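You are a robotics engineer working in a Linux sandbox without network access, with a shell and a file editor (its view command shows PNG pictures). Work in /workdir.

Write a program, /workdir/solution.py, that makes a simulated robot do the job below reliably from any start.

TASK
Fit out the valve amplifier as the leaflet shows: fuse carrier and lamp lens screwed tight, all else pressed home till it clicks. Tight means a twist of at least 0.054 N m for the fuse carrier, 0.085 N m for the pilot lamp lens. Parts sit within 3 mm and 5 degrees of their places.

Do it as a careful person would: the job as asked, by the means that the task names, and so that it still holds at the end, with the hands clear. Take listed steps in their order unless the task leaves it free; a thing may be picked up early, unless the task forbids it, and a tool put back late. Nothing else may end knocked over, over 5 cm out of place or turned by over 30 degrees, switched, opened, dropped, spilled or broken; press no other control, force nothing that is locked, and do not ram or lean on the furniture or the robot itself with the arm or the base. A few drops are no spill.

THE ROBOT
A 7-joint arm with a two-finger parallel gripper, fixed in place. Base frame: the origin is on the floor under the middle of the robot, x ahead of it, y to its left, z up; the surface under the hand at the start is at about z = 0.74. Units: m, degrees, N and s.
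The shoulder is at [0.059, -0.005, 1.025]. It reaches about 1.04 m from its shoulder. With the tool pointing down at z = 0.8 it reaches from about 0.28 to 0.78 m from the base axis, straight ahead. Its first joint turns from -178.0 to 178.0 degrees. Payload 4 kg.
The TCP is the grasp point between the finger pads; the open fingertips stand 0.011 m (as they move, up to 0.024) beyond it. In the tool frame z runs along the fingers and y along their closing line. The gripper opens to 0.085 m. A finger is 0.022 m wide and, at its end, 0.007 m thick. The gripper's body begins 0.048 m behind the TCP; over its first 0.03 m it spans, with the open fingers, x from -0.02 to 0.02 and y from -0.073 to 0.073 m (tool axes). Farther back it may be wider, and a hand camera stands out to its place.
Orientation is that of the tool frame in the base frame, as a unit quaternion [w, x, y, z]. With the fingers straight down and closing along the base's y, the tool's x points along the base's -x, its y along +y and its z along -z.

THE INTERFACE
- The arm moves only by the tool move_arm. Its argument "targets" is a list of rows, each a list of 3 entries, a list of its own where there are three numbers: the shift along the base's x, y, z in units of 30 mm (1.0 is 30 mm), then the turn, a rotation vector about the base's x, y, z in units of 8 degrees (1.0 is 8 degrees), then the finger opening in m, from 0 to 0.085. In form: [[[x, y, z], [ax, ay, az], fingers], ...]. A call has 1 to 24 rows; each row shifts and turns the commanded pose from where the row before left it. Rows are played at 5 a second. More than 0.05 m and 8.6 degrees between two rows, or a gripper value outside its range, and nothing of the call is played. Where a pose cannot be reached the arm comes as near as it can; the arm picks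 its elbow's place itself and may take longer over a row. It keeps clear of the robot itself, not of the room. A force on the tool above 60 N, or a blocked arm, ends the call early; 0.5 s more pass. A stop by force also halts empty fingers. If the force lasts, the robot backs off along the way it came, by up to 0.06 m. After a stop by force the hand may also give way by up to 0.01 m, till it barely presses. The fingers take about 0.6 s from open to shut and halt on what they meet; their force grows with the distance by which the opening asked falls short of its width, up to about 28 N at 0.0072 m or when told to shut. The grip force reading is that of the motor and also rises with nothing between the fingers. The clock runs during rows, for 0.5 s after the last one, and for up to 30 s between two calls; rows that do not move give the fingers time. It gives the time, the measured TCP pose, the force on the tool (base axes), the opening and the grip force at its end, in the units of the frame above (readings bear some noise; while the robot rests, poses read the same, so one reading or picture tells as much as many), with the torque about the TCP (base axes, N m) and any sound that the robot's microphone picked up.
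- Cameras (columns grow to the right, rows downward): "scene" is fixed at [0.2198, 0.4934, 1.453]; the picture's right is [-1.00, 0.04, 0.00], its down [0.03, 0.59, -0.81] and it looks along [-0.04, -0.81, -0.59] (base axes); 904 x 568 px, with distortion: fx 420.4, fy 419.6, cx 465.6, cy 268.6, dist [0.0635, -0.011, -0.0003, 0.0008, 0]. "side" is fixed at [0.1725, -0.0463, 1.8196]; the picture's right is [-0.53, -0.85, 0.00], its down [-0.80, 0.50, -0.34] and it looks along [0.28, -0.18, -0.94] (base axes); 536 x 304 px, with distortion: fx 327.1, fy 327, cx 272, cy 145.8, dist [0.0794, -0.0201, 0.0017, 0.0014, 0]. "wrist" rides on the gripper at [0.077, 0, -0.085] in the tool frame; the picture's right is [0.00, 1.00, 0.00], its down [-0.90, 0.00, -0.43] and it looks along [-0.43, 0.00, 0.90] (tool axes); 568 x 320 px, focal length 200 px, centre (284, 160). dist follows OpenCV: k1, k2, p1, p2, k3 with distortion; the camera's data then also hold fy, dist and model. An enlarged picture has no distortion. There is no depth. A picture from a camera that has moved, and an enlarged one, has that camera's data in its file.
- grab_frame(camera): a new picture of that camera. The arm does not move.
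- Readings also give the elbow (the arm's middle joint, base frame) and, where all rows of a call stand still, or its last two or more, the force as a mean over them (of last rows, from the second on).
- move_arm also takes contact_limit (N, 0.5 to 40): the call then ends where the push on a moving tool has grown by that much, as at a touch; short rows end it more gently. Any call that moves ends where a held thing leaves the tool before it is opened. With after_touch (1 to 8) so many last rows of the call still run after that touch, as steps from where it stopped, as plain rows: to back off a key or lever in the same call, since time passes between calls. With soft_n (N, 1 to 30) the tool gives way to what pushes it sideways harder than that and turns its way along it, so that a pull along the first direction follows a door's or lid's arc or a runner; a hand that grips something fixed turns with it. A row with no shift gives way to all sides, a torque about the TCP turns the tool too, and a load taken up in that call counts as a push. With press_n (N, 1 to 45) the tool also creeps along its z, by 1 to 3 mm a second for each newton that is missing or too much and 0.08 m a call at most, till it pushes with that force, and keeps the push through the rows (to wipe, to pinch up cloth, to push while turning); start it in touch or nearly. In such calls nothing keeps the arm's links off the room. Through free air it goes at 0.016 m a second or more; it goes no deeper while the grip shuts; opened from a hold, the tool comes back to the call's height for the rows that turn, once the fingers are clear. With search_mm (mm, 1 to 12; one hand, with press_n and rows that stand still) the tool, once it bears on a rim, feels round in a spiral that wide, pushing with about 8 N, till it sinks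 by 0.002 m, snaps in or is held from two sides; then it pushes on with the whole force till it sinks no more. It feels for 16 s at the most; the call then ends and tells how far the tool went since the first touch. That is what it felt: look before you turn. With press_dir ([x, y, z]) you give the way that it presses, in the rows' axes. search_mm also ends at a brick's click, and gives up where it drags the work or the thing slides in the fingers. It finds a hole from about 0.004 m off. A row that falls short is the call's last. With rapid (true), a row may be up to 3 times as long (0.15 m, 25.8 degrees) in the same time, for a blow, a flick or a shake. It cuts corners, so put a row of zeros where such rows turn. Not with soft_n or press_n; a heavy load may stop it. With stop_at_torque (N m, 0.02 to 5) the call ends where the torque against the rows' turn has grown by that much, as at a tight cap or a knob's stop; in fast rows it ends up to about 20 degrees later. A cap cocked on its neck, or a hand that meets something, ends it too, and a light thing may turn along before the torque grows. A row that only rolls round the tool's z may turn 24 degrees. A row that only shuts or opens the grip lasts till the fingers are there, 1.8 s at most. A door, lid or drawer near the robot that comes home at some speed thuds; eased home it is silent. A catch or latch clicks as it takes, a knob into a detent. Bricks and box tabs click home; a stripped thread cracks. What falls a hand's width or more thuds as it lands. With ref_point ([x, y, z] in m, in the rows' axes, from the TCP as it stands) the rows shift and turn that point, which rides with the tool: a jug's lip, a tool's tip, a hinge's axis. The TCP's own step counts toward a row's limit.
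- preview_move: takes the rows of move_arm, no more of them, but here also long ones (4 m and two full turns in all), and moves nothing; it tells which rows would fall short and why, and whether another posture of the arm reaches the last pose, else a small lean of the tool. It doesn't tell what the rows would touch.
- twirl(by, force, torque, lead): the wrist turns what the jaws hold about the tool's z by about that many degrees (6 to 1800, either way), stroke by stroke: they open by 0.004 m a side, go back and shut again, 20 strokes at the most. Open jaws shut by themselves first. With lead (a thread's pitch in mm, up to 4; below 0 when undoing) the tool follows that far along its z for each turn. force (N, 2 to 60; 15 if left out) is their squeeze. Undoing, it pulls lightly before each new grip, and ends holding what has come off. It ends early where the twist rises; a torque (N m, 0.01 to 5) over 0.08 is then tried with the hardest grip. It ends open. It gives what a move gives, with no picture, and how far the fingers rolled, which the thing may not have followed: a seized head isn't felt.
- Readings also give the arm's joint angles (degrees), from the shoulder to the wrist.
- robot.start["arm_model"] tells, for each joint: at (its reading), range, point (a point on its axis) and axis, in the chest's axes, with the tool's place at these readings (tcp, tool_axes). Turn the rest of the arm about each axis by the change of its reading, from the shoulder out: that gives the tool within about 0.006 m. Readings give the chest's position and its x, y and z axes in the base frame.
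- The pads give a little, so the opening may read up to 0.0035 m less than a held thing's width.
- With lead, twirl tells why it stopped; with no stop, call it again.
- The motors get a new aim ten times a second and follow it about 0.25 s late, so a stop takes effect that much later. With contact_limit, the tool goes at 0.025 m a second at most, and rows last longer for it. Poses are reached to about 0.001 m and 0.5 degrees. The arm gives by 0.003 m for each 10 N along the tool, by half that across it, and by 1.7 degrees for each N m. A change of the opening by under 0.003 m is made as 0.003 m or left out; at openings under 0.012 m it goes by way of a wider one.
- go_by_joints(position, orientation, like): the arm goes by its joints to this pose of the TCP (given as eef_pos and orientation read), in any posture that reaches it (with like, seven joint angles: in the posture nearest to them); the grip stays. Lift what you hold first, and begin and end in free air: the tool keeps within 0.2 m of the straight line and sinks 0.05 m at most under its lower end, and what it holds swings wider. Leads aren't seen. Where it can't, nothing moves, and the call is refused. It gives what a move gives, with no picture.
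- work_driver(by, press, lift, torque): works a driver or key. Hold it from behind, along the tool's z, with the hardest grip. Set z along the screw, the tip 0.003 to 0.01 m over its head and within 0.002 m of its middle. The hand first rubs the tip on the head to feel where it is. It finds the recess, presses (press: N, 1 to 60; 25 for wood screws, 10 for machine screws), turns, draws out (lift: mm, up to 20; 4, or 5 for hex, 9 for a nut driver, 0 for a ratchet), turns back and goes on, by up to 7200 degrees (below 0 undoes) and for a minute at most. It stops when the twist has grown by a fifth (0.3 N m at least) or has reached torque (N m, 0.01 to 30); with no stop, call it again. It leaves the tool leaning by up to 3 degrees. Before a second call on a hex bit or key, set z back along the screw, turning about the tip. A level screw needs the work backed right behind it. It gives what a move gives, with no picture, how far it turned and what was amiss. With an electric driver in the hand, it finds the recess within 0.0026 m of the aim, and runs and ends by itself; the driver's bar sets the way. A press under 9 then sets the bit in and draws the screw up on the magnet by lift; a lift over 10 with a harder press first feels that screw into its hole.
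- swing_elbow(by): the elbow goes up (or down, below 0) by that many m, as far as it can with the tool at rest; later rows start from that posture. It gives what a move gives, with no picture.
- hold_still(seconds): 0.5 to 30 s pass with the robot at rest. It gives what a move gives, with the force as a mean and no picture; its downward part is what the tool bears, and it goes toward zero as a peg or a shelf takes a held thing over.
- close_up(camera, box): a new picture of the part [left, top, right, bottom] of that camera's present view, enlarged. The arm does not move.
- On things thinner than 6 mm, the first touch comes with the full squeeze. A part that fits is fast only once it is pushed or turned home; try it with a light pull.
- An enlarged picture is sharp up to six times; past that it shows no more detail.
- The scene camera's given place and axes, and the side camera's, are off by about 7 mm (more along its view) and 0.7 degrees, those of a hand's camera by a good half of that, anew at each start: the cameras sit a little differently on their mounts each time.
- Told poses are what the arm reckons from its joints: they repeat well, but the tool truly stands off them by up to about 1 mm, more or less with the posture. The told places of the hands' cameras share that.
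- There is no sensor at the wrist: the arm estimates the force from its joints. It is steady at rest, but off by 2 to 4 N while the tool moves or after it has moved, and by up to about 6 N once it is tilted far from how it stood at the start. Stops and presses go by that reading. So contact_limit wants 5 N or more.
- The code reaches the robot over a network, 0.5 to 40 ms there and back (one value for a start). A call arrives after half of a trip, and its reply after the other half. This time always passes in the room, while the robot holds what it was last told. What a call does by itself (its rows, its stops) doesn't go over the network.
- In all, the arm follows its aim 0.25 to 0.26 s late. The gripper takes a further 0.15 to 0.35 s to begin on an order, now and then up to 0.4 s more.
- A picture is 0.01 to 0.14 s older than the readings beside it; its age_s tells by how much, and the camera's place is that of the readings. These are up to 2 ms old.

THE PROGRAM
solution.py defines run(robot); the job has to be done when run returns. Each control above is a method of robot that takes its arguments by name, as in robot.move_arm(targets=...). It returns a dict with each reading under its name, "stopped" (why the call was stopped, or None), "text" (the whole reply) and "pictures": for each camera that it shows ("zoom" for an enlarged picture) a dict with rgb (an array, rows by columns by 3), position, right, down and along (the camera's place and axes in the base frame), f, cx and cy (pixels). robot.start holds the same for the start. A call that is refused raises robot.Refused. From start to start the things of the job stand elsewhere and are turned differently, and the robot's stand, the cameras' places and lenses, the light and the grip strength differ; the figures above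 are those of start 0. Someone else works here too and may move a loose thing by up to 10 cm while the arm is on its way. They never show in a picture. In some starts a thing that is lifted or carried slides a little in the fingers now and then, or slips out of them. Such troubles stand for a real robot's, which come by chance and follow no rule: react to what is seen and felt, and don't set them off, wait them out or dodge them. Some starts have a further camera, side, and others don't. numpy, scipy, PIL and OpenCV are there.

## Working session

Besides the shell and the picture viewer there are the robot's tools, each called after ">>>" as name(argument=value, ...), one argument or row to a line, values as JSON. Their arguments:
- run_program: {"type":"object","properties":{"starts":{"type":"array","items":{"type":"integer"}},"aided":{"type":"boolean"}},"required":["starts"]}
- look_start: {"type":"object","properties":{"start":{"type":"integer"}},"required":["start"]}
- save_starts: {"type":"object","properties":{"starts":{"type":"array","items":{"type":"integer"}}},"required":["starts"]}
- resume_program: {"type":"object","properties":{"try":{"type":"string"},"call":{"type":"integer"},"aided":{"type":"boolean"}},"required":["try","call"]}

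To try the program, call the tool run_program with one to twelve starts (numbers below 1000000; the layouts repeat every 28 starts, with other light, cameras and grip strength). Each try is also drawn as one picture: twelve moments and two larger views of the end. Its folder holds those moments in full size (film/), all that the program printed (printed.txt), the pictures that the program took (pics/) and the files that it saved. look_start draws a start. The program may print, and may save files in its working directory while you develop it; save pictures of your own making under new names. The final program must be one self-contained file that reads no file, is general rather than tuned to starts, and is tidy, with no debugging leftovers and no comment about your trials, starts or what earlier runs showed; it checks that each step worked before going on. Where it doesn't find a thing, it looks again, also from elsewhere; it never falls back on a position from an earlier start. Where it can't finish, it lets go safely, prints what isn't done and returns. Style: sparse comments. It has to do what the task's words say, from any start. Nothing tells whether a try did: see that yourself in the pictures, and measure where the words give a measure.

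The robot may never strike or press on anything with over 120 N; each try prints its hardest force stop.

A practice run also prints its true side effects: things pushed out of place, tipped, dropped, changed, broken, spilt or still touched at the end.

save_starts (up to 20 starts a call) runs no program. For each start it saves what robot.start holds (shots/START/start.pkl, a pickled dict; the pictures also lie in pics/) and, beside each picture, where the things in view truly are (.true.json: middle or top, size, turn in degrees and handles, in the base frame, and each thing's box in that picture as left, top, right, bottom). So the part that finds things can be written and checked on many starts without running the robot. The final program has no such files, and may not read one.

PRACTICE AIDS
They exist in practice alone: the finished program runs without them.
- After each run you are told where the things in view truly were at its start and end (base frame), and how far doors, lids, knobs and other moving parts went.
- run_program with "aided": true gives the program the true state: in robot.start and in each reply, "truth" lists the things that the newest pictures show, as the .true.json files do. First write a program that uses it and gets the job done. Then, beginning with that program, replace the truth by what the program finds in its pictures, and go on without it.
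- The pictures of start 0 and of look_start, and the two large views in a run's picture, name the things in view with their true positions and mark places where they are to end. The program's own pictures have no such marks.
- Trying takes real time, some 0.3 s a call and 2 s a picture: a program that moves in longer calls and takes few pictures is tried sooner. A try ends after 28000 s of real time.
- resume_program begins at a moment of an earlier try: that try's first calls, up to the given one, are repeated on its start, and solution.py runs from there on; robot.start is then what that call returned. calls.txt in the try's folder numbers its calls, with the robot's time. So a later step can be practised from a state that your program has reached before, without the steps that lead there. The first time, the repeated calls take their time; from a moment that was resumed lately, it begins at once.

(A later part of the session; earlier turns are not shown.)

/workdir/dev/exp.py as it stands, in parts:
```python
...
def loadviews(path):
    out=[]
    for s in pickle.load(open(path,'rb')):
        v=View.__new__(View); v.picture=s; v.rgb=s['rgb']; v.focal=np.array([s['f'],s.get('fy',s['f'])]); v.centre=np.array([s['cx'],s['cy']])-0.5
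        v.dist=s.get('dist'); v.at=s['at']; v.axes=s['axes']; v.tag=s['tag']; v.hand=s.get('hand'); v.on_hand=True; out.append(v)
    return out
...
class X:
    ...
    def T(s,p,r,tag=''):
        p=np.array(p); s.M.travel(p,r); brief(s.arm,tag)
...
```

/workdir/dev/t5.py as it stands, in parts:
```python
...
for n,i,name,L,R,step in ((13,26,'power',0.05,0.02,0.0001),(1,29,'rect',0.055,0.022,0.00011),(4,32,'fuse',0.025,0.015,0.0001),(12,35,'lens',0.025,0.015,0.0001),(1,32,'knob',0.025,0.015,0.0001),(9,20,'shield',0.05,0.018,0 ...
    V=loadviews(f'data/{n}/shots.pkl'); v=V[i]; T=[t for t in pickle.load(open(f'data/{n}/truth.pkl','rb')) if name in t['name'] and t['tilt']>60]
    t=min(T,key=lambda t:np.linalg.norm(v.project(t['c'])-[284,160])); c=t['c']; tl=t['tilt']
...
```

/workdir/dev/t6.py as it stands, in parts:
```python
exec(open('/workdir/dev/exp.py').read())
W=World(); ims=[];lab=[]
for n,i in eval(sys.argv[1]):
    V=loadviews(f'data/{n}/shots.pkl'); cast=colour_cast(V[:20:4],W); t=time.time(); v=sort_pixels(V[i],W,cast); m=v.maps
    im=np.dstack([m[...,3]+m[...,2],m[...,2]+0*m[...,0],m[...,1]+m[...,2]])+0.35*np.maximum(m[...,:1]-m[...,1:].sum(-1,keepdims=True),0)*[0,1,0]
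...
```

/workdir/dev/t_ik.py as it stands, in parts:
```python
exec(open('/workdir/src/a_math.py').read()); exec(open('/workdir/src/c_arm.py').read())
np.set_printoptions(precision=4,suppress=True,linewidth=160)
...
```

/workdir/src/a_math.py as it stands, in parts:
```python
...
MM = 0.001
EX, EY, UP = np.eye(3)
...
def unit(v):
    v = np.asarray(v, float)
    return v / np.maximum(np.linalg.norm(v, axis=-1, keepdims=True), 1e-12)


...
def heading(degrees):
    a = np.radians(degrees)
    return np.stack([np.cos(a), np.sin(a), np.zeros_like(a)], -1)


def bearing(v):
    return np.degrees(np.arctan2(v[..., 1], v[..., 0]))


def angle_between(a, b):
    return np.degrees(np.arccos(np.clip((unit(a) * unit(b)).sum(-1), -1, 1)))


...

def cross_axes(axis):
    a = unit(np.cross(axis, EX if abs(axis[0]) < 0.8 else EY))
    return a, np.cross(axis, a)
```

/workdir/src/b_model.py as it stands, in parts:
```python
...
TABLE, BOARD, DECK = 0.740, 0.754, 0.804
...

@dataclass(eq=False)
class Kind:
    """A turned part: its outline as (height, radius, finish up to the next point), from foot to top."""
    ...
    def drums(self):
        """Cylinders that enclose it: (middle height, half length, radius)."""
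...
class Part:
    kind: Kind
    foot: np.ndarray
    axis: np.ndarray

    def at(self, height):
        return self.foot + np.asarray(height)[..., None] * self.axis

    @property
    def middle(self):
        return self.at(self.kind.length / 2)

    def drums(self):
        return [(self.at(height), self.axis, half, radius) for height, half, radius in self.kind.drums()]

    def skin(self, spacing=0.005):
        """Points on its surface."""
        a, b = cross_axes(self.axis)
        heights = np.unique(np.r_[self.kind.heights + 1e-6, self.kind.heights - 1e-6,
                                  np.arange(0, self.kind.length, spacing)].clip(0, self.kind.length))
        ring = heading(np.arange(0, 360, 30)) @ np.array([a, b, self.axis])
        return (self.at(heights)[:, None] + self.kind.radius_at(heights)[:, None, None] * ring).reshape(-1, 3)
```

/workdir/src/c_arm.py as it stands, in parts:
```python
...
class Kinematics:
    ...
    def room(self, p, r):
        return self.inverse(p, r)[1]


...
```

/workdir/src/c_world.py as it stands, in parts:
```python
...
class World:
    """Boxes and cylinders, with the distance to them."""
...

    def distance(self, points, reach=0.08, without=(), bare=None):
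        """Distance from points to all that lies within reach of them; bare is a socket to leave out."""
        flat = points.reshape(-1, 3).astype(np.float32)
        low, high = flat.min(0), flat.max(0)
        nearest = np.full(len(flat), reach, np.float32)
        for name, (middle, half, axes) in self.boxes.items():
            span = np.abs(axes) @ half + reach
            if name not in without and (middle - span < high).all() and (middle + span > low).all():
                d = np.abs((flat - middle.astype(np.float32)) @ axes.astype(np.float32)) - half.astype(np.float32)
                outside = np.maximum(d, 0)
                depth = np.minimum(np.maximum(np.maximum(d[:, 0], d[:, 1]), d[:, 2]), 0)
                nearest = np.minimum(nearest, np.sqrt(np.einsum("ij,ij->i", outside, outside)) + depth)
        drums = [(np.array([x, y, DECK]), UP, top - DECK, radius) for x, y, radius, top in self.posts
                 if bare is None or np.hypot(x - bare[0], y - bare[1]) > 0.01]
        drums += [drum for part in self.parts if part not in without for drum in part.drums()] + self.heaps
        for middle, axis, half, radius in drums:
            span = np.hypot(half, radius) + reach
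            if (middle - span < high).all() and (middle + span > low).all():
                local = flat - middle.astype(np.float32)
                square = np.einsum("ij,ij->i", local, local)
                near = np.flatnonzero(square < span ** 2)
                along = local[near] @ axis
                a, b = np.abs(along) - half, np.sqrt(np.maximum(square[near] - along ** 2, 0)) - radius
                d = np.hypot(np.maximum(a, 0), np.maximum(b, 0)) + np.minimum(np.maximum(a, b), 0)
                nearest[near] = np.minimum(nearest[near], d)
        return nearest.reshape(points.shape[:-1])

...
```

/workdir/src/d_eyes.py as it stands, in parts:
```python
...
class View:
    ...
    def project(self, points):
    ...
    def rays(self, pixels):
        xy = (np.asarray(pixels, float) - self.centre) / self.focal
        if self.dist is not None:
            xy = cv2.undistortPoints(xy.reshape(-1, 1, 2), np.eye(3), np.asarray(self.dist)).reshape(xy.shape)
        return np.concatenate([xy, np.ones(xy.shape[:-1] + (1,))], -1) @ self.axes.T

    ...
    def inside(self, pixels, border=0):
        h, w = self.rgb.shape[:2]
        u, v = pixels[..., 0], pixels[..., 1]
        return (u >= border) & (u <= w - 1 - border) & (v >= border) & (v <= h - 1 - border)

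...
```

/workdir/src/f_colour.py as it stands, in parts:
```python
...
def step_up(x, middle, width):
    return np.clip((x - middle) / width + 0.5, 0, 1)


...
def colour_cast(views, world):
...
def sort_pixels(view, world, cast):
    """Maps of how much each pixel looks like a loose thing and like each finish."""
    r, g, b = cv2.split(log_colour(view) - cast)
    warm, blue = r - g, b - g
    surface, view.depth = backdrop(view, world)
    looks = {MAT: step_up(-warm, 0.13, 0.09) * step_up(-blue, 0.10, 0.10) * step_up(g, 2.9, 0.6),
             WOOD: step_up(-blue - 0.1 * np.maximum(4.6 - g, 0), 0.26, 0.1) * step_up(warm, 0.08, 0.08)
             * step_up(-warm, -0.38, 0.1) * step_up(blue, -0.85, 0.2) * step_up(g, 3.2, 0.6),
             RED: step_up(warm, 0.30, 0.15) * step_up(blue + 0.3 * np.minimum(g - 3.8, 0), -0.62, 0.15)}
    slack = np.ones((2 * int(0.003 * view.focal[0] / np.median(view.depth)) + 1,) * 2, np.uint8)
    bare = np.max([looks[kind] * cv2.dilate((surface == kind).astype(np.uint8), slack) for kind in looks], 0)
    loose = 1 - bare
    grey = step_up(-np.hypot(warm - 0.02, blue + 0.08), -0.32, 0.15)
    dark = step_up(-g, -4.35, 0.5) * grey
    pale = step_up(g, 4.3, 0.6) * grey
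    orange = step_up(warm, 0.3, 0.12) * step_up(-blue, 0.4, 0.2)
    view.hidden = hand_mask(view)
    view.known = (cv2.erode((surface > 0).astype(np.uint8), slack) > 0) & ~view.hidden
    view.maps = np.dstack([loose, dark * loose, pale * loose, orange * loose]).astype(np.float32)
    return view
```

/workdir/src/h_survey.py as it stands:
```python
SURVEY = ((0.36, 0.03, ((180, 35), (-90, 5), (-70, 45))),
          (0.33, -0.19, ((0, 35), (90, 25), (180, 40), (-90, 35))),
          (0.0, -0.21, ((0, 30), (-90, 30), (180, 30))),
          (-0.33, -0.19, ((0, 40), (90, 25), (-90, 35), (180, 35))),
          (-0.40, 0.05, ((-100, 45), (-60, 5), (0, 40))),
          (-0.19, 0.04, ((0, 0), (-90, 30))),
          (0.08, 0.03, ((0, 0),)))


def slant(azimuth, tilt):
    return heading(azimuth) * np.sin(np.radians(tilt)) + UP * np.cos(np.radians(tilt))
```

View /workdir/tmp/m.png

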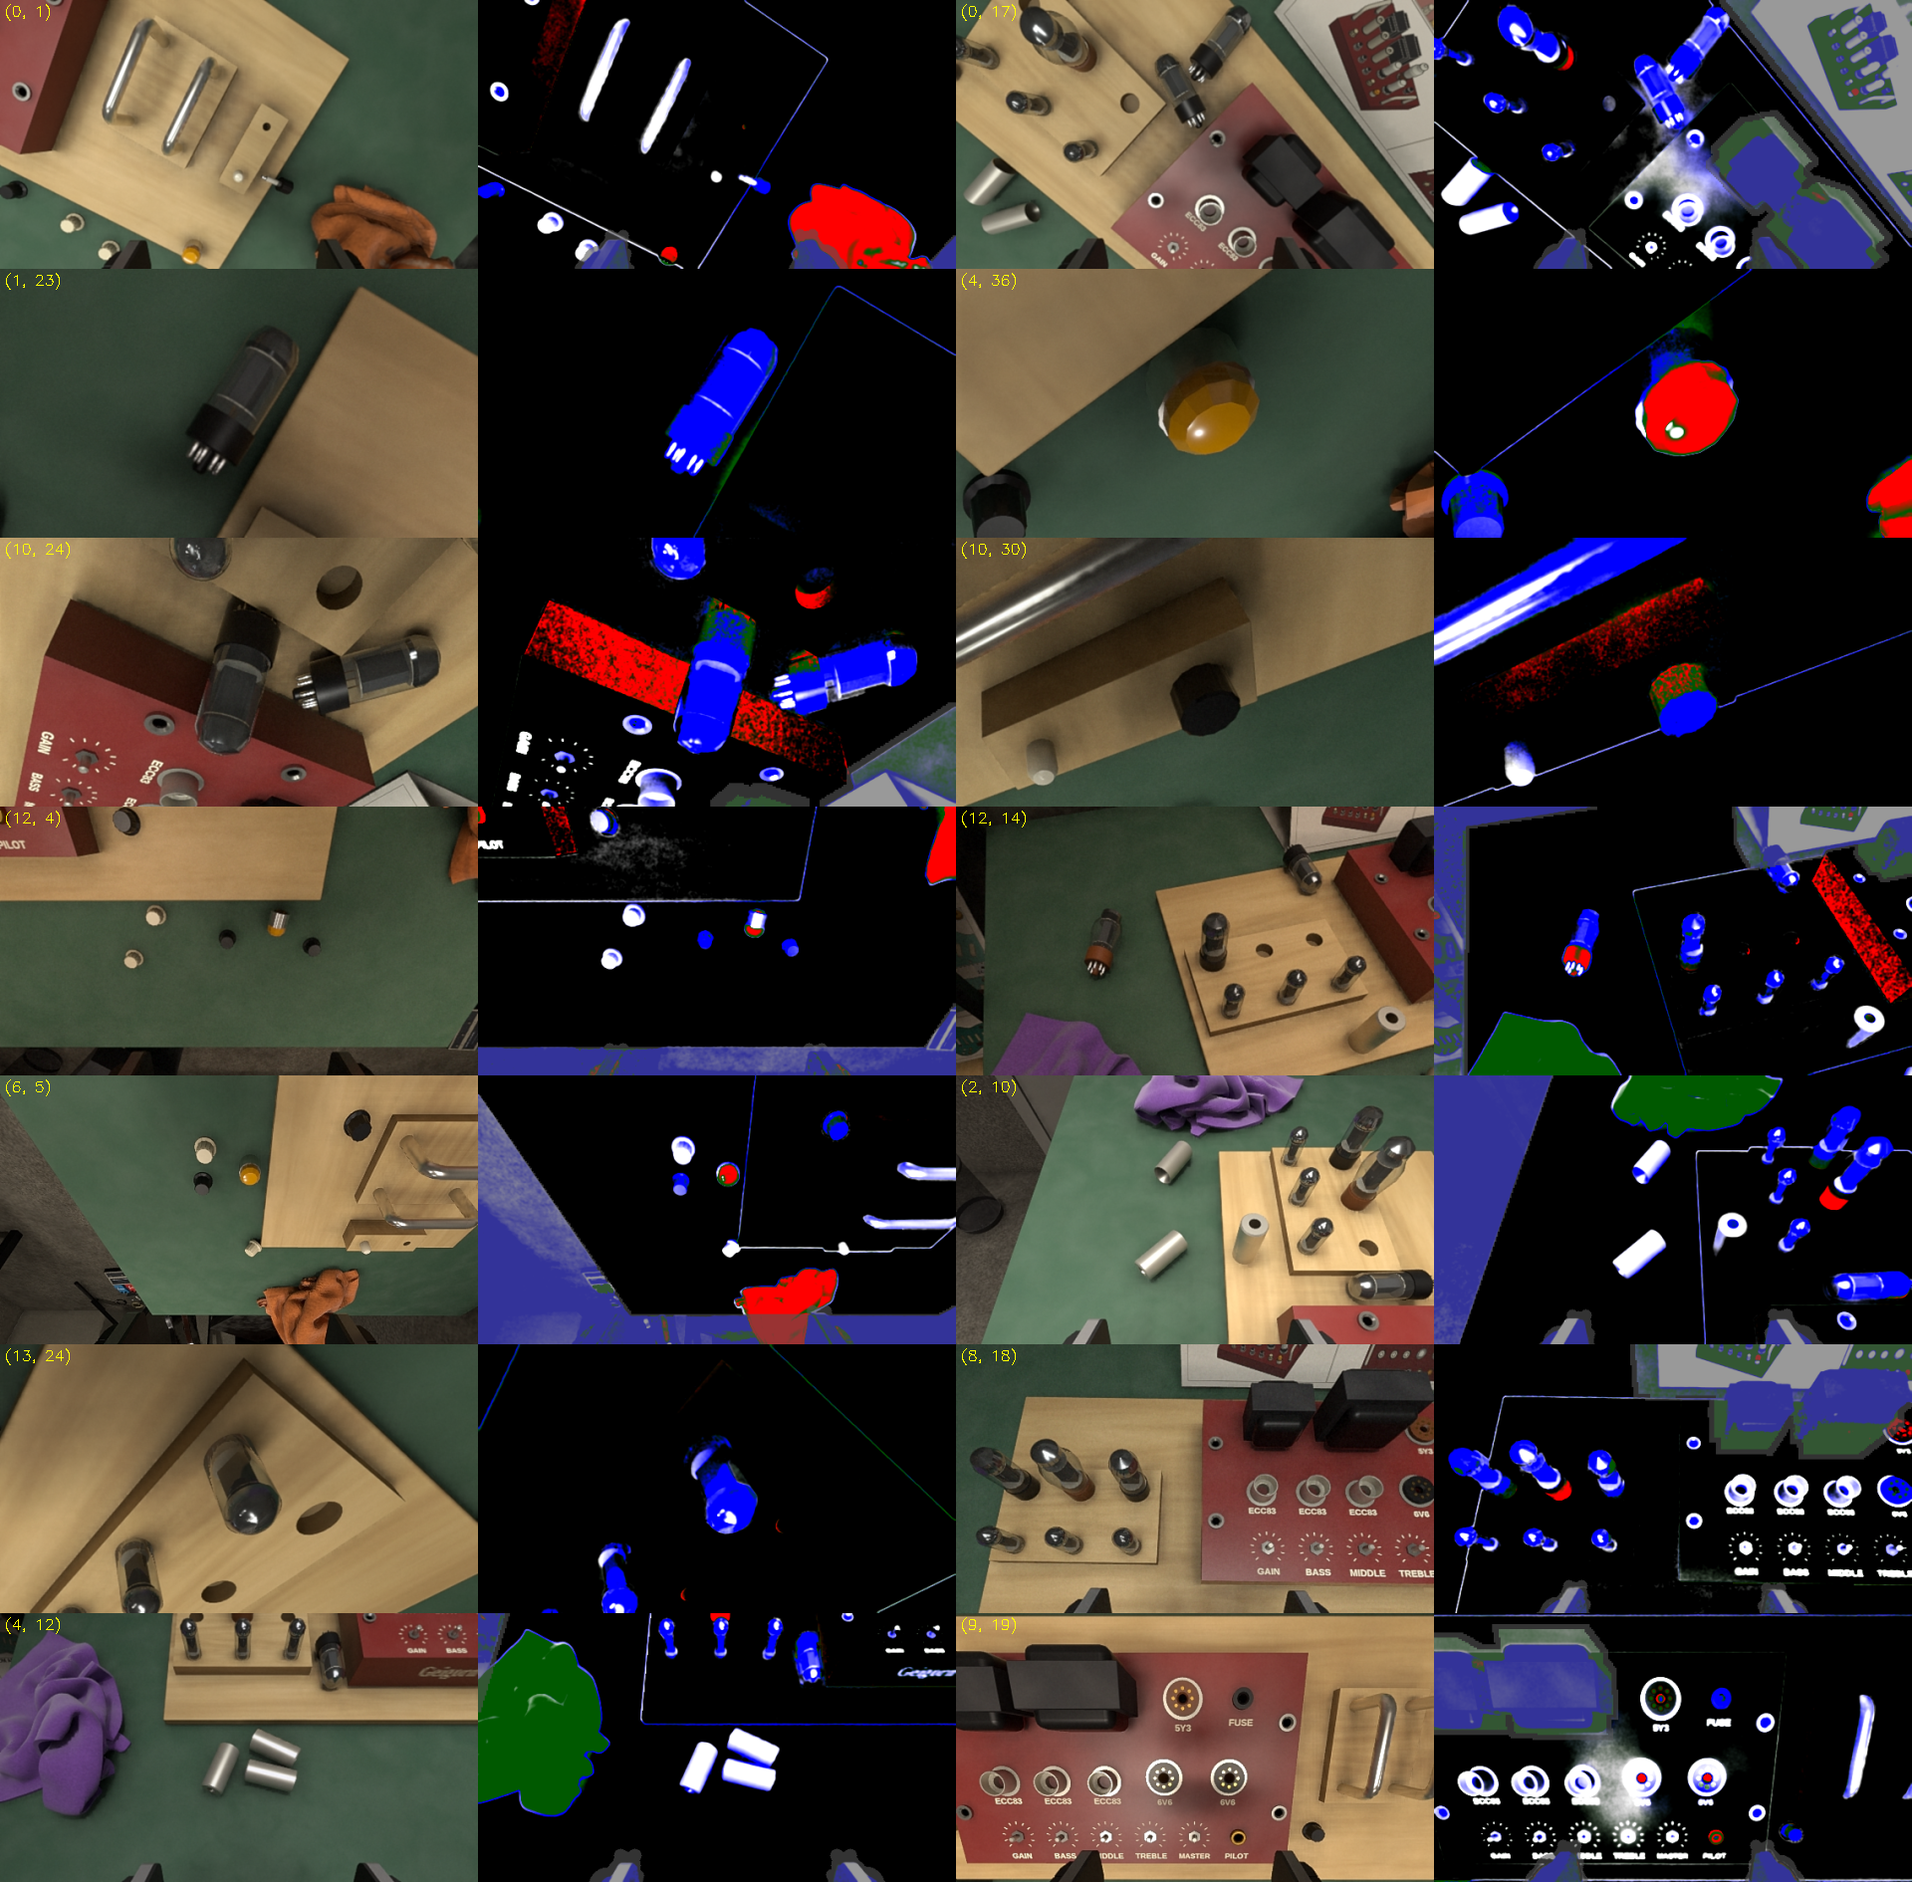

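```bash
cd /workdir; python3 - <<'E'
s=open('src/f_colour.py').read()
s=s.replace("step_up(blue, -0.85, 0.2) * step_up(g, 3.2, 0.6)","step_up(blue, -0.97, 0.2) * step_up(g, 3.2, 0.5)")
s=s.replace("RED: step_up(warm, 0.30, 0.15) * step_up(blue + 0.3 * np.minimum(g - 3.8, 0), -0.62, 0.15)}","RED: step_up(warm, 0.28, 0.15) * step_up(blue + np.maximum(3.9 - g, 0), -0.45, 0.15)}")
s=s.replace("dark = step_up(-g, -4.35, 0.5) * grey","dark = np.maximum(step_up(-g, -4.35, 0.5) * grey, step_up(-np.maximum(r, b), -3.5, 0.4))")
s=s.replace("""    orange = step_up(warm, 0.3, 0.12) * step_up(-blue, 0.4, 0.2)
""","""    orange = step_up(warm, 0.3, 0.12) * step_up(-blue, 0.4, 0.2) * (1 - dark)
    _, patches, stats, _ = cv2.connectedComponentsWithStats((orange * loose > 0.3).astype(np.uint8))
    cloth = stats[:, cv2.CC_STAT_AREA] * (np.median(view.depth) / view.focal[0]) ** 2 > 0.05 ** 2
    orange[cloth[patches]] = 0
""")
open('src/f_colour.py','w').write(s)
s=open('src/b_model.py').read()
a=s.index('@dataclass(eq=False)\nclass Kind'); b=s.index('@dataclass(eq=False)\nclass Part')
s=s[:a]+'''FINISHES = {  # what a pixel counts for: as it is, if loose, dark, pale, orange; and the finish's shine
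    "black": (-1.0, 1.0, 1.0, -0.3, -0.8, 0.0),
    "cream": (-0.8, 0.3, -0.2, 1.5, -0.3, 0.5),
    "steel": (-0.8, 0.3, 0.7, 1.5, -0.3, 0.85),
    "hollow": (-0.6, 0.3, 1.0, 1.0, -0.3, 0.0),
    "glass": (-0.8, 0.4, 1.4, 0.8, -0.3, 0.0),
    "getter": (-0.9, 0.5, 1.4, 0.8, -0.3, 0.4),
    "pins": (-0.2, 0.0, 0.6, 0.8, 0.3, 0.0),
    "mirror": (-0.4, 0.3, 0.6, 0.8, -0.2, 1.0),
    "orange": (-1.0, 0.6, -0.3, 0.0, 1.8, 0.0),
}


@dataclass(eq=False)
class Kind:
    """A turned part."""
    name: str
    outline: tuple  # (height, radius, finish up to the next point), from the middle of the foot to the top
    peg: float  # length that goes into a hole
    rings: tuple = ()  # (height, radius) of discs seen through the glass

    def __post_init__(self):
        self.heights, self.radii = np.array([row[:2] for row in self.outline], float).T * MM
        self.length, self.radius, self.peg = self.heights.max(), self.radii.max(), self.peg * MM
        self.finishes = [row[2] for row in self.outline[:-1]]
        self.sides = np.hypot(np.diff(self.heights), np.diff(self.radii))
        self.normals = np.c_[np.diff(self.heights), -np.diff(self.radii)] / self.sides[:, None]
        self.drums = []
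        for a, b, r in zip(self.heights[:-1], self.heights[1:], np.maximum(self.radii[:-1], self.radii[1:])):
            if b > a and self.drums and abs(r - self.drums[-1][2]) < 1.2 * MM:
                self.drums[-1] = self.drums[-1][0], b, max(r, self.drums[-1][2])
            elif b > a:
                self.drums.append((a, b, r))

    def radius_at(self, height):
        return np.interp(height, self.heights[1:-1], self.radii[1:-1])


def knob_outline(finish):
    return (0, 0, finish), (0, 12, finish), (3, 12, finish), (5, 9.4, finish), (19, 8.7, finish), (19, 0)


BULB = Kind("pilot bulb", ((0, 0, "pins"), (0, 4, "pins"), (8, 4, "cream"), (8.5, 6, "cream"), (22, 6, "cream"),
                           (25.3, 3.6, "cream"), (25.7, 0)), 8)
FUSE = Kind("fuse carrier", ((0, 0, "steel"), (1.3, 3.1, "steel"), (27.5, 3.2, "black"), (27.5, 9.2, "black"),
                             (43.6, 9.2, "black"), (43.6, 0)), 27)
LENS = Kind("lamp lens", ((0, 0, "hollow"), (0, 12.3, "mirror"), (17, 12.3, "mirror"), (17, 11.2, "orange"),
                          (24, 11.2, "orange"), (28.3, 8, "orange"), (30, 0)), 0)
CREAM_KNOB = Kind("cream knob", knob_outline("cream"), 0)
BLACK_KNOB = Kind("black knob", knob_outline("black"), 0)
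SMALL = Kind("small valve", ((0, 0, "pins"), (0, 6.3, "pins"), (6, 6.3, "pins"), (7, 10.4, "glass"),
                             (44, 10.4, "getter"), (48, 10.1, "getter"), (53, 5.8, "getter"), (55, 0)), 6,
             ((14, 8), (39.5, 8)))
SHIELD = Kind("valve shield", ((0, 0, "hollow"), (0, 13.9, "steel"), (58.5, 13.9, "steel"), (60, 12, "steel"),
                               (60, 5.5, "black"), (60, 0)), 0)
OCTAL = (0, 0, "pins"), (0, 3.7, "pins"), (3.5, 3.7, "pins"), (3.5, 9.7, "pins")
POWER = Kind("power valve", (*OCTAL, (12.5, 9.7, "black"), (12.5, 15.9, "black"), (31, 15.9, "black"),
                             (31, 14.5, "glass"), (67.5, 14.5, "getter"), (73, 14, "getter"), (80, 8.5, "getter"),
                             (83, 0)), 12.5, ((39.5, 12), (67, 12)))
RECTIFIER = Kind("rectifier", (*OCTAL, (12.5, 9.7, "orange"), (12.5, 15.9, "orange"), (30.5, 15.9, "orange"),
                               (30.5, 14.5, "glass"), (39, 15.5, "glass"), (61, 19.5, "glass"), (71, 17.5, "glass"),
                               (80, 13, "glass"), (85.5, 12.6, "getter"), (91, 12.3, "getter"), (95, 7.5, "getter"),
                               (97, 0)), 12.5, ((39.5, 12), (75, 12)))


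'''+s[b:]
s=s.replace('''        return [(self.at(height), self.axis, half, radius) for height, half, radius in self.kind.drums()]''','''        return [(self.at((a + b) / 2), self.axis, (b - a) / 2, radius) for a, b, radius in self.kind.drums]''')
s=s.replace('''        a, b = cross_axes(self.axis)
''','').replace("@ np.array([a, b, self.axis])","@ frame_along(self.axis).T")
s=s.replace('''    axis: np.ndarray

''','''    axis: np.ndarray
    score: float = 0.0

''')
open('src/b_model.py','w').write(s)
s=open('src/a_math.py').read()
a=s.index('def cross_axes')
s=s[:a]+'''def frame_along(axis):
    """Axes whose z is the given one."""
    a = unit(np.cross(axis, [0.31, 0.55, 0.775]))
    return np.stack([a, np.cross(axis, a), axis], -1)


def slant(azimuth, tilt):
    tilt = np.radians(tilt)
    return heading(azimuth) * np.sin(tilt)[..., None] + UP * np.cos(tilt)[..., None]


'''
open('src/a_math.py','w').write(s)
s=open('src/h_survey.py').read()
open('src/h_survey.py','w').write(s[:s.index('def slant')])
s=open('src/c_world.py').read()
s=s.replace('''without=(), bare=None):
        """Distance from points to all that lies within reach of them; bare is a socket to leave out."""''','''without=(), bare=None, loose=True):
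        """Distance from points to all that lies within reach of them; bare is a socket to leave out."""''')
s=s.replace('''        drums += [drum for part in self.parts if part not in without for drum in part.drums()] + self.heaps
''','''        if loose:
            drums += [drum for part in self.parts if part not in without for drum in part.drums()] + self.heaps
''')
open('src/c_world.py','w').write(s)
E
cat > src/g_fit.py <<'E'
# ---------------------------------------------------------------- fitting a part's shape to pictures


@functools.lru_cache(maxsize=None)
def samples(kind, count=260):
    """Points spread over a part and over a halo round it, with normals, in the part's frame."""
    edges = np.r_[0, np.cumsum(kind.sides)]
    fine = np.linspace(0, edges[-1], 2000, endpoint=False)
    area = np.cumsum(np.interp(fine, edges, kind.radii))
    s = np.interp((np.arange(count) + 0.5) / count * area[-1], area, fine)
    side = np.searchsorted(edges, s) - 1
    finishes = np.array(kind.finishes)[side]
    radius = np.interp(s, edges, kind.radii) * np.where(finishes == "glass", 0.5, 1)
    around = heading(np.arange(count) * 137.508)
    points = radius[:, None] * around + np.interp(s, edges, kind.heights)[:, None] * UP
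    normals = kind.normals[side, :1] * around + kind.normals[side, 1:] * UP

    corners = np.c_[kind.radii, kind.heights]
    slopes = np.radians(np.r_[np.linspace(-85, -15, 30), np.zeros(60), np.linspace(15, 85, 30)])
    outward = np.c_[np.cos(slopes), np.sin(slopes)]
    base = corners[(outward @ corners.T).argmax(1)]
    base[30:90, 1] = np.linspace(0, kind.length, 60)
    base[30:90, 0] = np.max([kind.radius_at(base[30:90, 1] + d * MM) for d in (-2, 0, 2)], 0)
    base += 2.5 * MM * outward
    halo = base[:, :1] * around[:120] + base[:, 1:] * UP
    halo_normals = outward[:, :1] * around[:120] + outward[:, 1:] * UP
    return (np.c_[np.vstack([points, halo]), np.ones(count + 120)].T.astype(np.float32),
            np.vstack([normals, halo_normals]).T.astype(np.float32),
            np.array([FINISHES[name] for name in finishes], np.float32))


def region_score(kind, middle, axis, views):
    """How well the colours in the views agree with the part at each of these poses, from -1 to 1."""
    points, normals, finish = samples(kind)
    n = len(finish)
    frame, foot = frame_along(axis), middle - axis * kind.length / 2
    rising = frame[:, 2].astype(np.float32) @ normals[:, :n]
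    total, weight = np.zeros(len(middle)), np.zeros(len(middle))
    for view in views:
        some = np.flatnonzero(view.inside(view.project(middle), -5))
        if not len(some):
            continue
        lens = np.array([[view.focal[0], 0, view.centre[0]], [0, view.focal[1], view.centre[1]], [0, 0, 1]])
        pose = np.concatenate([frame[some], (foot[some] - view.at)[..., None]], -1)
        u, v, z = np.moveaxis((lens @ view.axes.T @ pose).astype(np.float32) @ points, 1, 0)
        u, v = u / z, v / z
        seen = cv2.remap(view.room, u, v, cv2.INTER_NEAREST) > z
        maps = cv2.remap(view.maps, u, v, cv2.INTER_LINEAR)
        sight = unit(view.at - middle[some]).astype(np.float32)
        facing = (sight[:, None] @ frame[some].astype(np.float32))[:, 0] @ normals
        area = np.maximum(facing[:, :n], 0)
        mirrors_ground = 2 * area * rising[some] < sight[:, 2:] - 0.25
        area *= 1 - finish[:, 5] * mirrors_ground
        rim = np.maximum(1 - np.abs(facing[:, n:]) / 0.35, 0) * seen[:, n:]
        share = (area * seen[:, :n]).sum(1) / area.sum(1)
        value = finish[:, 0] + np.einsum("hnc,nc->hn", maps[:, :n], finish[:, 1:5])
        total[some] += ((area * seen[:, :n] * value).sum(1) / area.sum(1)
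                        - 0.8 * share * (rim * maps[:, n:, 0]).sum(1) / (rim.sum(1) + 0.5))
        weight[some] += share
    return total / np.maximum(weight + 0.3, 2.0)


def rest_gaps(kind, middle, axis, world):
    """How far the part at each pose hovers over the bench, and how far its body sinks into it."""
    heights, radii = kind.heights[1:-1], kind.radii[1:-1]
    heights, radii = np.r_[heights, kind.length / 2], np.r_[radii, kind.radius_at(kind.length / 2)]
    down = unit(axis * axis[:, 2:] - UP + 1e-4 * EX)
    rings = np.stack([down, -down, np.cross(axis, down), np.cross(down, axis)], 1)
    points = (middle[:, None, None] + (heights - kind.length / 2)[:, None, None] * axis[:, None, None]
              + radii[:, None, None] * rings[:, None])
    gaps = world.distance(points, reach=0.02, loose=False).min(-1)
    return np.maximum(gaps.min(1), 0), np.maximum(-gaps[:, heights >= kind.peg].min(1), 0)


def climb(score, middle, axis, shift, tilt, rounds, tries=24):
    """Improves several poses at once by trying others near them."""
    chance = np.random.default_rng(0)
    rows = np.arange(len(middle))
    for k in range(rounds):
        scale = 0.2 ** (k / (rounds - 1)) * chance.choice([0, 0.5, 1, 1], (len(middle), tries, 2))
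        scale[:, 0] = 0
        middles = middle[:, None] + shift * scale[..., :1] * chance.normal(size=(len(middle), tries, 3))
        axes = unit(axis[:, None] + np.radians(tilt) * scale[..., 1:] * chance.normal(size=middles.shape))
        scores = score(middles.reshape(-1, 3), axes.reshape(-1, 3)).reshape(-1, tries)
        best = scores.argmax(1)
        middle, axis, scores = middles[rows, best], axes[rows, best], scores[rows, best]
    return middle, axis, scores


def resting_score(kind, views, world):
    def score(middle, axis):
        hover, sink = rest_gaps(kind, middle, axis, world)
        misfit = np.clip(hover / MM - 1, 0, 8) * 0.025 + np.maximum(sink / MM - 1, 0) * 0.04
        return region_score(kind, middle, axis, views) - misfit
    return score


def visible_edges(part, view, spacing):
    """Points and tangents of the part's contour and rims as the view sees them."""
    kind, frame = part.kind, frame_along(part.axis)
    eye = (view.at - part.foot) @ frame
    points, tangents = [], []
    for i, (radial, axial) in enumerate(kind.normals):
        if radial > 0.3 and kind.finishes[i] != "pins":
            count = max(1, round(kind.sides[i] / spacing))
            t = (np.arange(count) + 0.5) / count
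            r, h = (x[i] + t * (x[i + 1] - x[i]) for x in (kind.radii, kind.heights))
            cosine = (r - axial * (eye[2] - h) / radial) / max(np.hypot(*eye[:2]), 1e-6)
            r, h, cosine = (x[np.abs(cosine) < 1] for x in (r, h, cosine))
            for sign in (-1, 1):
                out = heading(bearing(eye) + sign * np.degrees(np.arccos(cosine)))
                points.append(r[:, None] * out + h[:, None] * UP)
                tangents.append(radial * UP - axial * out)
    rims = [(h * MM, r * MM, None) for h, r in kind.rings]
    rims += [(kind.heights[i], kind.radii[i], i) for i in range(1, len(kind.sides))]
    for h, r, i in rims:
        count = round(2 * np.pi * r / spacing)
        out = heading(np.arange(count) * 360 / count)
        ring = r * out + h * UP
        sight = unit(eye - ring)
        if i is None:
            shown = np.arange(count) % 2 == 0
        else:
            before, after = ((sight * (radial * out + axial * UP)).sum(1) for radial, axial in kind.normals[i - 1:i + 1])
            sharp = kind.normals[i - 1] @ kind.normals[i] < 0.75 or kind.finishes[i - 1] != kind.finishes[i]
            shown = (np.maximum(before, after) > 0) & (sharp | (np.minimum(before, after) < 0))
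            shown &= not kind.finishes[i - 1] == kind.finishes[i] == "pins"
        points.append(ring[shown])
        tangents.append(np.cross(UP, out)[shown])
    points, tangents = np.vstack(points), np.vstack(tangents)
    path = points[:, None] + unit(eye - points)[:, None] * np.arange(0.002, kind.length, 0.002)[:, None]
    side = np.clip(np.searchsorted(kind.heights, path[..., 2]) - 1, 0, len(kind.sides) - 1)
    solid = np.array([{"glass": 0.5, "pins": 0.4}.get(name, 1.0) for name in kind.finishes])[side]
    within = np.hypot(path[..., 0], path[..., 1]) < solid * kind.radius_at(path[..., 2]) - 0.4 * MM
    free = ~(within & (path[..., 2] > 0) & (path[..., 2] < kind.length - MM)).any(1)
    return part.foot + points[free] @ frame.T, tangents[free] @ frame.T


def edge_profiles(part, view, moves, offsets, others):
    """For each edge point, the edge strength across it, and how far each move shifts it that way."""
    points, tangents = visible_edges(part, view, 0.0016)
    pixels = view.project(points)
    depth = (points - view.at) @ view.axes[:, 2]
    shown = view.inside(pixels, 4)
    column, row = np.round(pixels[shown]).astype(int).T
    shown[shown] = (view.depth[row, column] > depth[shown] - 0.004) & ~view.hidden[row, column]
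    if others is not None and shown.any():
        path = points[:, None] + unit(view.at - points)[:, None] * np.arange(0.004, 0.1, 0.005)[:, None]
        shown &= others.distance(path, reach=0.005, without=[part, *others.boxes]).min(1) > -MM
    if shown.sum() < 5:
        return np.zeros((0, len(offsets))), np.zeros((0, len(moves)))
    points, tangents, pixels = points[shown], tangents[shown], pixels[shown]
    scale = (view.focal[0] / depth[shown])[:, None]
    along = unit(view.project(points + 1e-4 * tangents) - pixels)
    across = along[:, ::-1] * [1, -1]
    image = cv2.GaussianBlur(np.sqrt(view.rgb.astype(np.float32) + 2), (0, 0), 0.9)
    strip = 0
    for step in np.linspace(-0.6, 0.6, 5) * MM:
        grid = (pixels + step * scale * along)[:, None] + offsets[:, None] * (scale * across)[:, None]
        strip = strip + cv2.remap(image, *cv2.split(grid.astype(np.float32)), cv2.INTER_CUBIC,
                                  borderMode=cv2.BORDER_REPLICATE) / 5
    slope = np.gradient(strip, axis=1) / ((offsets[1] - offsets[0]) * scale[..., None])
    strength = np.linalg.norm(slope, axis=-1) + np.linalg.norm(slope - slope.mean(-1, keepdims=True), axis=-1)
    strength /= ndimage.maximum_filter1d(strength, 15, axis=1) + 0.25
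    shifts = [view.project(points + 1e-3 * (shift + np.cross(spin, points - part.middle))) - pixels
              for shift, spin in moves]
    return strength, np.stack([(d * across).sum(1) for d in shifts], 1) / scale * 1e3


def snap_to_edges(part, views, shifts=np.eye(3), spins=None, reach=2.0, others=None):
    """Moves the part, along the given shifts and about the given axes, till its edges lie on those seen."""
    chance = np.random.default_rng(0)
    offsets = np.arange(-60, 61) * 0.1 * MM
    lever = max(kind_span for kind_span in (part.kind.length * 0.4, part.kind.radius))
    for spread in (reach / 2, 0.25):
        axes = frame_along(part.axis).T[:2] if spins is None else spins
        moves = [(shift * MM, np.zeros(3)) for shift in shifts] + [(np.zeros(3), a * MM / lever) for a in axes]
        strength, effect = map(np.vstack, zip(*[edge_profiles(part, v, moves, offsets, others) for v in views]))
        if len(strength) < 12:
            return 0.0
        best, rows = np.zeros(len(moves)), np.arange(len(strength))
        for size in np.geomspace(spread, 0.04, 12):
            smooth = ndimage.gaussian_filter1d(strength, max(size * 3, 0.5), axis=1)
            trials = best + size * chance.normal(size=(400, len(moves)))
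            place = np.clip((trials @ effect.T - offsets[0]) / (offsets[1] - offsets[0]) + 0.5, 0, len(offsets) - 1)
            scores = smooth[rows, place.astype(int)].mean(1)
            best = trials[np.argsort(-scores)[:12]].mean(0)
        shift, spin = np.tensordot(best, np.array(moves), 1)
        middle, part.axis = part.middle + shift, Rotation.from_rotvec(spin).apply(part.axis)
        part.foot = middle - part.axis * part.kind.length / 2
    return scores.max() - strength.mean()


E
python3 - <<'E'
s=open('/workdir/src/f_colour.py').read()
s=s.replace('''    view.known = (cv2.erode((surface > 0).astype(np.uint8), slack) > 0) & ~view.hidden
''','''    known = (cv2.erode((surface > 0).astype(np.uint8), slack) > 0) & ~view.hidden
    view.room = (view.depth + np.float32(0.003)) * known
''')
open('/workdir/src/f_colour.py','w').write(s)
s=open('/workdir/src/g_fit.py').read()
s=s.replace("max(kind_span for kind_span in (part.kind.length * 0.4, part.kind.radius))","max(part.kind.length * 0.4, part.kind.radius)")
open('/workdir/src/g_fit.py','w').write(s)
E
cat >> src/h_survey.py <<'E'
CELL = 0.003
FIELD_LOW, FIELD_CELLS = np.array([-0.64, -0.41, TABLE + 0.002]), (440, 235, 50)
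DIRECTIONS = np.vstack([slant(np.arange(count) * 360 / count, np.full(count, tilt)) for tilt, count in
                        ((0, 1), (22, 8), (45, 12), (68, 18), (90, 30), (112, 18), (135, 10), (180, 1))])


def carve(views, world):
    """Cells that look loose from all sides, and their mean maps."""
    nx, ny, nz = FIELD_CELLS
    votes, counts = np.zeros((2, nz, ny, nx), np.uint16)
    for view in views:
        h, w = view.room.shape
        fall = view.rays(np.stack(np.meshgrid(np.arange(w), np.arange(h)), -1))[..., 2]
        lowest = np.where((view.room > 0) & (fall < 0), (view.at[2] + fall * view.room - FIELD_LOW[2]) / CELL, 255)
        image = np.dstack([view.maps[..., 0] * 255, lowest.clip(0, 255)]).astype(np.uint8)
        lens = np.array([[view.focal[0], 0, view.centre[0]], [0, view.focal[1], view.centre[1]], [0, 0, 1]])
        for k in range(nz):
            plane = lens @ view.axes.T @ np.c_[CELL * EX, CELL * EY, FIELD_LOW + k * CELL * UP - view.at]
            loose, floor = cv2.split(cv2.warpPerspective(image, plane, (nx, ny), borderValue=(0, 255),
                                                         flags=cv2.INTER_NEAREST | cv2.WARP_INVERSE_MAP))
            seen = (floor <= k) & (plane[2, 0] * np.arange(nx) + plane[2, 1] * np.arange(ny)[:, None] > -plane[2, 2])
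            votes[k] += loose * seen
            counts[k] += seen
    cells = np.argwhere((counts >= 2) & (votes > 165 * counts))[:, ::-1]
    cells = cells[world.distance(FIELD_LOW + CELL * cells, reach=0.005) > MM]
    points = FIELD_LOW + CELL * cells
    maps, count = np.zeros((len(cells), 4)), np.full((len(cells), 1), 0.3)
    for view in views:
        pixels, depth = view.project(points), (points - view.at) @ view.axes[:, 2]
        seen = np.flatnonzero(view.inside(pixels) & (depth > 0))
        column, row = np.round(pixels[seen]).astype(int).T
        shown = view.room[row, column] > depth[seen]
        maps[seen[shown]] += view.maps[row, column][shown]
        count[seen[shown]] += 1
    return cells, maps / count


def spread_out(middle, axis, scores, apart, count):
    """The best poses that differ in place or direction."""
    order, chosen = np.argsort(-scores), []
    while len(order) and len(chosen) < count:
        i = order[0]
        chosen.append(i)
        order = order[(np.linalg.norm(middle[order] - middle[i], axis=1) > apart) | (axis[order] @ axis[i] < 0.85)]
    return middle[chosen], axis[chosen]


def candidates(kind, cells, maps, views, world, count):
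    """Likely poses of a kind of part, best first."""
    volume = np.zeros(FIELD_CELLS, np.int32)
    volume[tuple(cells.T)] = np.arange(1, len(cells) + 1)
    heights = np.linspace(max(kind.peg * 0.6, 0.003), kind.length - 0.003, 7)
    finish = np.array([FINISHES[kind.finishes[i - 1]] for i in np.searchsorted(kind.heights, heights)])
    value = np.vstack([np.zeros(4), maps]) @ finish[:, 1:5].T + finish[:, 0]
    anchor = 6 if kind is SHIELD else 5
    seeds = cells[(value[1:, anchor] > 0.1) & (cells.sum(1) % 2 == 0)]
    seeds = seeds[::len(seeds) // 12000 + 1]
    if not len(seeds):
        return []
    scores = 0
    for k, height in enumerate(heights):
        at = seeds[:, None] + np.round(DIRECTIONS * (height - heights[anchor]) / CELL).astype(int)
        scores = scores + value[volume.ravel()[np.ravel_multi_index(at.T, FIELD_CELLS, mode="clip").T], k]
    scores[:, 0] += 1.5
    best = np.argsort(-scores, 1)[:, :4]
    axis = DIRECTIONS[best].reshape(-1, 3)
    middle = np.repeat(FIELD_LOW + CELL * seeds, 4, 0) + axis * (kind.length / 2 - heights[anchor])
    hover, sink = rest_gaps(kind, middle, axis, world)
    scores = np.take_along_axis(scores, best, 1).ravel() - 0.4 * (hover + 2 * sink) / MM
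    middle, axis = spread_out(middle, axis, scores, 0.006, 900)
    middle, axis = np.vstack([middle, middle]), np.vstack([axis, -axis])
    score = resting_score(kind, views, world)
    middle, axis = spread_out(middle, axis, score(middle, axis), 0.012, 14 + 8 * count)
    middle, axis, scores = climb(score, middle, axis, 0.003, 12, 5, tries=14)
    middle, axis = spread_out(middle, axis, scores, 0.012, 4 + 4 * count)
    middle, axis, scores = climb(score, middle, axis, 0.002, 8, 8)
    return [Part(kind, m - a * kind.length / 2, a, s) for m, a, s in zip(middle, axis, scores)]


def overlap(a, b):
    """How deep two parts lie in each other."""
    heights = [np.linspace(0.12, 0.88, 9) * part.kind.length for part in (a, b)]
    radii = [np.minimum(part.kind.radius_at(h), np.minimum(h, part.kind.length - h)) for part, h in zip((a, b), heights)]
    apart = np.linalg.norm(a.at(heights[0])[:, None] - b.at(heights[1]), axis=-1)
    return (radii[0][:, None] + radii[1] - apart).max()


def find_parts(views, world, wanted):
    """The wanted parts that the views show, and the heaps of cloth."""
    cells, maps = carve(views, world)
    heaps = maps[:, 0] - maps[:, 1:].sum(1) > 0.6
    options = [part for kind in set(wanted) for part in candidates(kind, cells[~heaps], maps[~heaps], views, world,
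                                                                   wanted.count(kind))]
    found, missing = [], list(wanted)
    for part in sorted(options, key=lambda part: -part.score * (part.kind.length * part.kind.radius) ** 0.3):
        if part.score > 0.2 and part.kind in missing and all(overlap(part, other) < 0.005 for other in found):
            found.append(part)
            missing.remove(part.kind)
    return found, options, FIELD_LOW + CELL * cells[heaps]


E
cat >> dev/exp.py <<'E'
ALL=[BULB,FUSE,LENS]+[CREAM_KNOB]*2+[BLACK_KNOB]*3+[SMALL]*3+[SHIELD]*3+[RECTIFIER]+[POWER]*2
TN={BULB:'bulb',FUSE:'fuse',LENS:'lens',CREAM_KNOB:'knob',BLACK_KNOB:'knob',SMALL:'small',SHIELD:'shield',RECTIFIER:'rect',POWER:'power'}
def desc(p): return f"{p.kind.name[:11]:11s} {(p.middle*1000).round(1)} az {bearing(p.axis):4.0f} tilt {angle_between(p.axis,UP):5.1f} sc {p.score:.2f}"
def overlay(v,parts,col=(255,255,0)):
    im=(255*(v.rgb/255.)**0.75).astype(np.uint8)
    for p in parts:
        if not v.inside(v.project(p.middle),-80): continue
        for q in v.project(visible_edges(p,v,0.0016)[0]):
            if v.inside(q): im[int(round(q[1])),int(round(q[0]))]=col
    return im
E
cat > dev/t7.py <<'E'
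exec(open('/workdir/dev/exp.py').read())
for n in eval(sys.argv[1]):
    W=World(); V=loadviews(f'data/{n}/shots.pkl')[:20]; cast=colour_cast(V[::4],W); t0=time.time()
    for v in V: sort_pixels(v,W,cast)
    found,opts,heap=find_parts(V,W,ALL); T=pickle.load(open(f'data/{n}/truth.pkl','rb'))
    print(n,'time',round(time.time()-t0,1),'found',len(found),'heap',len(heap))
    pickle.dump([(p.kind.name,p.foot,p.axis,p.score) for p in found],open(f'data/{n}/found.pkl','wb'))
    S={}
    for p in sorted(found,key=lambda p:ALL.index(p.kind)):
        t=min([t for t in T if TN[p.kind] in t['name']] or T,key=lambda t:np.linalg.norm(t['c']-p.middle)); e=np.linalg.norm(t['c']-p.middle)*1000; dt=angle_between(p.axis,UP)-t['tilt']
        S.setdefault(p.kind,[]).append(round(p.score,2))
        if e>3 or abs(dt)>12: print('   ',desc(p),'err',round(e,1),'true tilt',t['tilt'])
    for k in S:
        fake=[o.score for o in opts if o.kind is k and all(overlap(o,f)<0.005 for f in found)]
        S[k].append(('x',round(float(max(fake,default=0)),2)))
    print('    ',' '.join(f"{k.name[:7]}:{','.join(str(x) for x in s[:-1])}/{s[-1][1]}" for k,s in S.items()))
E
python3 dev/t7.py "(0,1,2,4,6,8,9,10,12,13)"
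```

```text
0 time 35.0 found 14 heap 152885
    cream knob  [ 228.9 -186.9  750.3] az  -58 tilt   1.1 sc 0.69 err 58.3 true tilt 0
    small valve [-389.5  -65.8  791.1] az  112 tilt   0.8 sc 0.53 err 3.4 true tilt 0
     fuse ca:0.55/0.53 lamp le:0.44/0.0 cream k:0.71,0.69/0.0 black k:0.32/0.0 small v:0.53,0.5,0.48/0.0 valve s:0.83,0.77,0.53/0.0 rectifi:0.57/0.0 power v:0.51,0.51/0.0
1 time 35.2 found 11 heap 165377
    fuse carrie [ 292.1 -192.7  733.3] az   85 tilt   1.1 sc 0.61 err 260.0 true tilt 0
    lamp lens   [ 222.5 -114.7  770.3] az   69 tilt  12.1 sc 0.30 err 2.2 true tilt 0
    cream knob  [454.5 -85.2 751.3] az   18 tilt   5.7 sc 0.64 err 147.9 true tilt 0
     fuse ca:0.61/0.0 lamp le:0.3/0.0 cream k:0.66,0.64/0.0 small v:0.47/0.0 valve s:0.81,0.77,0.36/0.0 rectifi:0.5/0.0 power v:0.67,0.55/0.0
2 time 35.9 found 14 heap 180007
    fuse carrie [ 192.  -188.   733.1] az  -27 tilt   0.8 sc 0.61 err 293.9 true tilt 90
    cream knob  [319.8 -78.2 763.4] az   55 tilt   2.3 sc 0.46 err 117.8 true tilt 0
     pilot b:0.57/0.53 fuse ca:0.61/0.46 cream k:0.46/0.0 black k:0.38,0.3/0.0 small v:0.63,0.57,0.55/0.0 valve s:0.87,0.82,0.48/0.14 rectifi:0.6/0.0 power v:0.6,0.5/0.0
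4 time 31.3 found 14 heap 169668
    fuse carrie [ 247.6 -185.4  733.7] az   69 tilt   3.0 sc 0.68 err 356.4 true tilt 90
    lamp lens   [449.5 -95.1 756.3] az   47 tilt  12.2 sc 0.52 err 1.6 true tilt 0
    cream knob  [ 159.4 -181.6  749.9] az   45 tilt   4.5 sc 0.64 err 84.7 true tilt 0
     pilot b:0.57/0.5 fuse ca:0.68/0.46 lamp le:0.52/0.0 cream k:0.64/0.0 black k:0.42/0.0 small v:0.66,0.6,0.54/0.0 valve s:0.84,0.81,0.79/0.0 rectifi:0.6/0.0 power v:0.65,0.53/0.0
6 time 31.3 found 14 heap 177759
    fuse carrie [ 184.1 -218.9  733.9] az  111 tilt   2.1 sc 0.67 err 333.9 true tilt 90
    cream knob  [ 433.6 -169.1  754.2] az  -58 tilt  59.1 sc 0.75 err 2.0 true tilt 42
     fuse ca:0.67/0.0 lamp le:0.41/0.0 cream k:0.75,0.65/0.0 black k:0.37/0.0 small v:0.67,0.55,0.48/0.0 valve s:0.84,0.76,0.46/0.0 rectifi:0.61/0.0 power v:0.65,0.58/0.0
8 time 30.4 found 15 heap 171203
    fuse carrie [ 239.  -192.5  733.7] az   90 tilt   1.6 sc 0.65 err 350.5 true tilt 90
    cream knob  [ 191.  -177.2  753.6] az  107 tilt  69.5 sc 0.52 err 49.1 true tilt 0
    black knob  [ 322.9 -168.6  754. ] az -100 tilt  62.3 sc 0.55 err 2.2 true tilt 43
    small valve [-257.1  -64.4  788.8] az  178 tilt   2.2 sc 0.45 err 3.2 true tilt 0
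    power valve [-259.7    4.3  802.8] az -120 tilt   1.5 sc 0.30 err 6.0 true tilt 0
     pilot b:0.51/0.0 fuse ca:0.65/0.41 lamp le:0.52/0.0 cream k:0.74,0.52/0.0 black k:0.55/0.0 small v:0.53,0.49,0.45/0.4 valve s:0.83,0.74,0.74/0.0 rectifi:0.6/0.0 power v:0.48,0.3/0.0
9 time 26.8 found 15 heap 152091
    fuse carrie [ 375.8 -227.4  733.6] az  112 tilt   1.1 sc 0.57 err 237.5 true tilt 90
    cream knob  [ 289.3 -186.2  750. ] az -108 tilt   0.6 sc 0.69 err 95.0 true tilt 0
    power valve [-390.7    5.2  799.6] az  -41 tilt   4.0 sc 0.49 err 3.2 true tilt 0
    power valve [-256.9    5.7  800.7] az -106 tilt   3.4 sc 0.33 err 3.8 true tilt 0
     pilot b:0.54/0.0 fuse ca:0.57/0.56 lamp le:0.54/0.0 cream k:0.73,0.69/0.0 black k:0.37/0.0 small v:0.58,0.49,0.47/0.33 valve s:0.84,0.81,0.77/0.0 rectifi:0.61/0.0 power v:0.49,0.33/0.0
10 time 37.3 found 15 heap 166748
    fuse carrie [ 263.6 -170.5  733.5] az  -98 tilt   1.2 sc 0.66 err 250.3 true tilt 0
    lamp lens   [ 451.  -150.3  757.1] az  109 tilt  12.8 sc 0.46 err 3.1 true tilt 0
    cream knob  [256.1 187.8 753.4] az  -95 tilt 123.7 sc 0.58 err 300.7 true tilt 0
    valve shiel [257.5 214.5 790.5] az   94 tilt  26.4 sc 0.53 err 621.5 true tilt 0
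    rectifier   [-324.2    5.7  805. ] az  -53 tilt   3.7 sc 0.60 err 3.1 true tilt 0
     pilot b:0.55/0.48 fuse ca:0.66/0.52 lamp le:0.46/0.0 cream k:0.64,0.58/0.54 black k:0.34/0.0 small v:0.58,0.55,0.53/0.0 valve s:0.84,0.83,0.53/0.42 rectifi:0.6/0.0 power v:0.58,0.48/0.16
12 time 25.2 found 13 heap 167189
    fuse carrie [ 315.2 -207.   733.3] az -148 tilt   0.5 sc 0.66 err 273.2 true tilt 90
    lamp lens   [ 380.3 -184.4  753.2] az -100 tilt  87.1 sc 0.37 err 3.9 true tilt 90
    cream knob  [ 224.1 -175.2  750.5] az  161 tilt   0.7 sc 0.60 err 73.6 true tilt 0
    black knob  [-222.9  158.4  751.8] az  154 tilt 131.6 sc 0.58 err 497.1 true tilt 0
    small valve [-501.4   93.5  758.4] az   73 tilt  65.6 sc 0.55 err 195.4 true tilt 0
    valve shiel [-257.4 -134.6  784.3] az  115 tilt   4.5 sc 0.40 err 3.3 true tilt 0
    rectifier   [-225.1  138.8  772.1] az  -81 tilt  88.3 sc 0.67 err 296.0 true tilt 86
    power valve [-390.1    4.3  802.1] az   45 tilt   1.0 sc 0.40 err 5.7 true tilt 0
     fuse ca:0.66/0.58 lamp le:0.37/0.08 cream k:0.7,0.6/0.0 black k:0.58/0.0 small v:0.55,0.53,0.44/0.0 valve s:0.84,0.83,0.4/0.0 rectifi:0.67/0.0 power v:0.4/0.0
13 time 32.5 found 9 heap 180022
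    pilot bulb  [ 159.5 -137.5  766.1] az   70 tilt  37.1 sc 0.54 err 256.9 true tilt 0
    fuse carrie [ 265.  -226.7  733.5] az  -75 tilt   1.4 sc 0.48 err 300.9 true tilt 90
     pilot b:0.54/0.0 fuse ca:0.48/0.47 cream k:0.76/0.0 valve s:0.76,0.69,0.68/0.0 rectifi:0.6/0.0 power v:0.63,0.55/0.0
```

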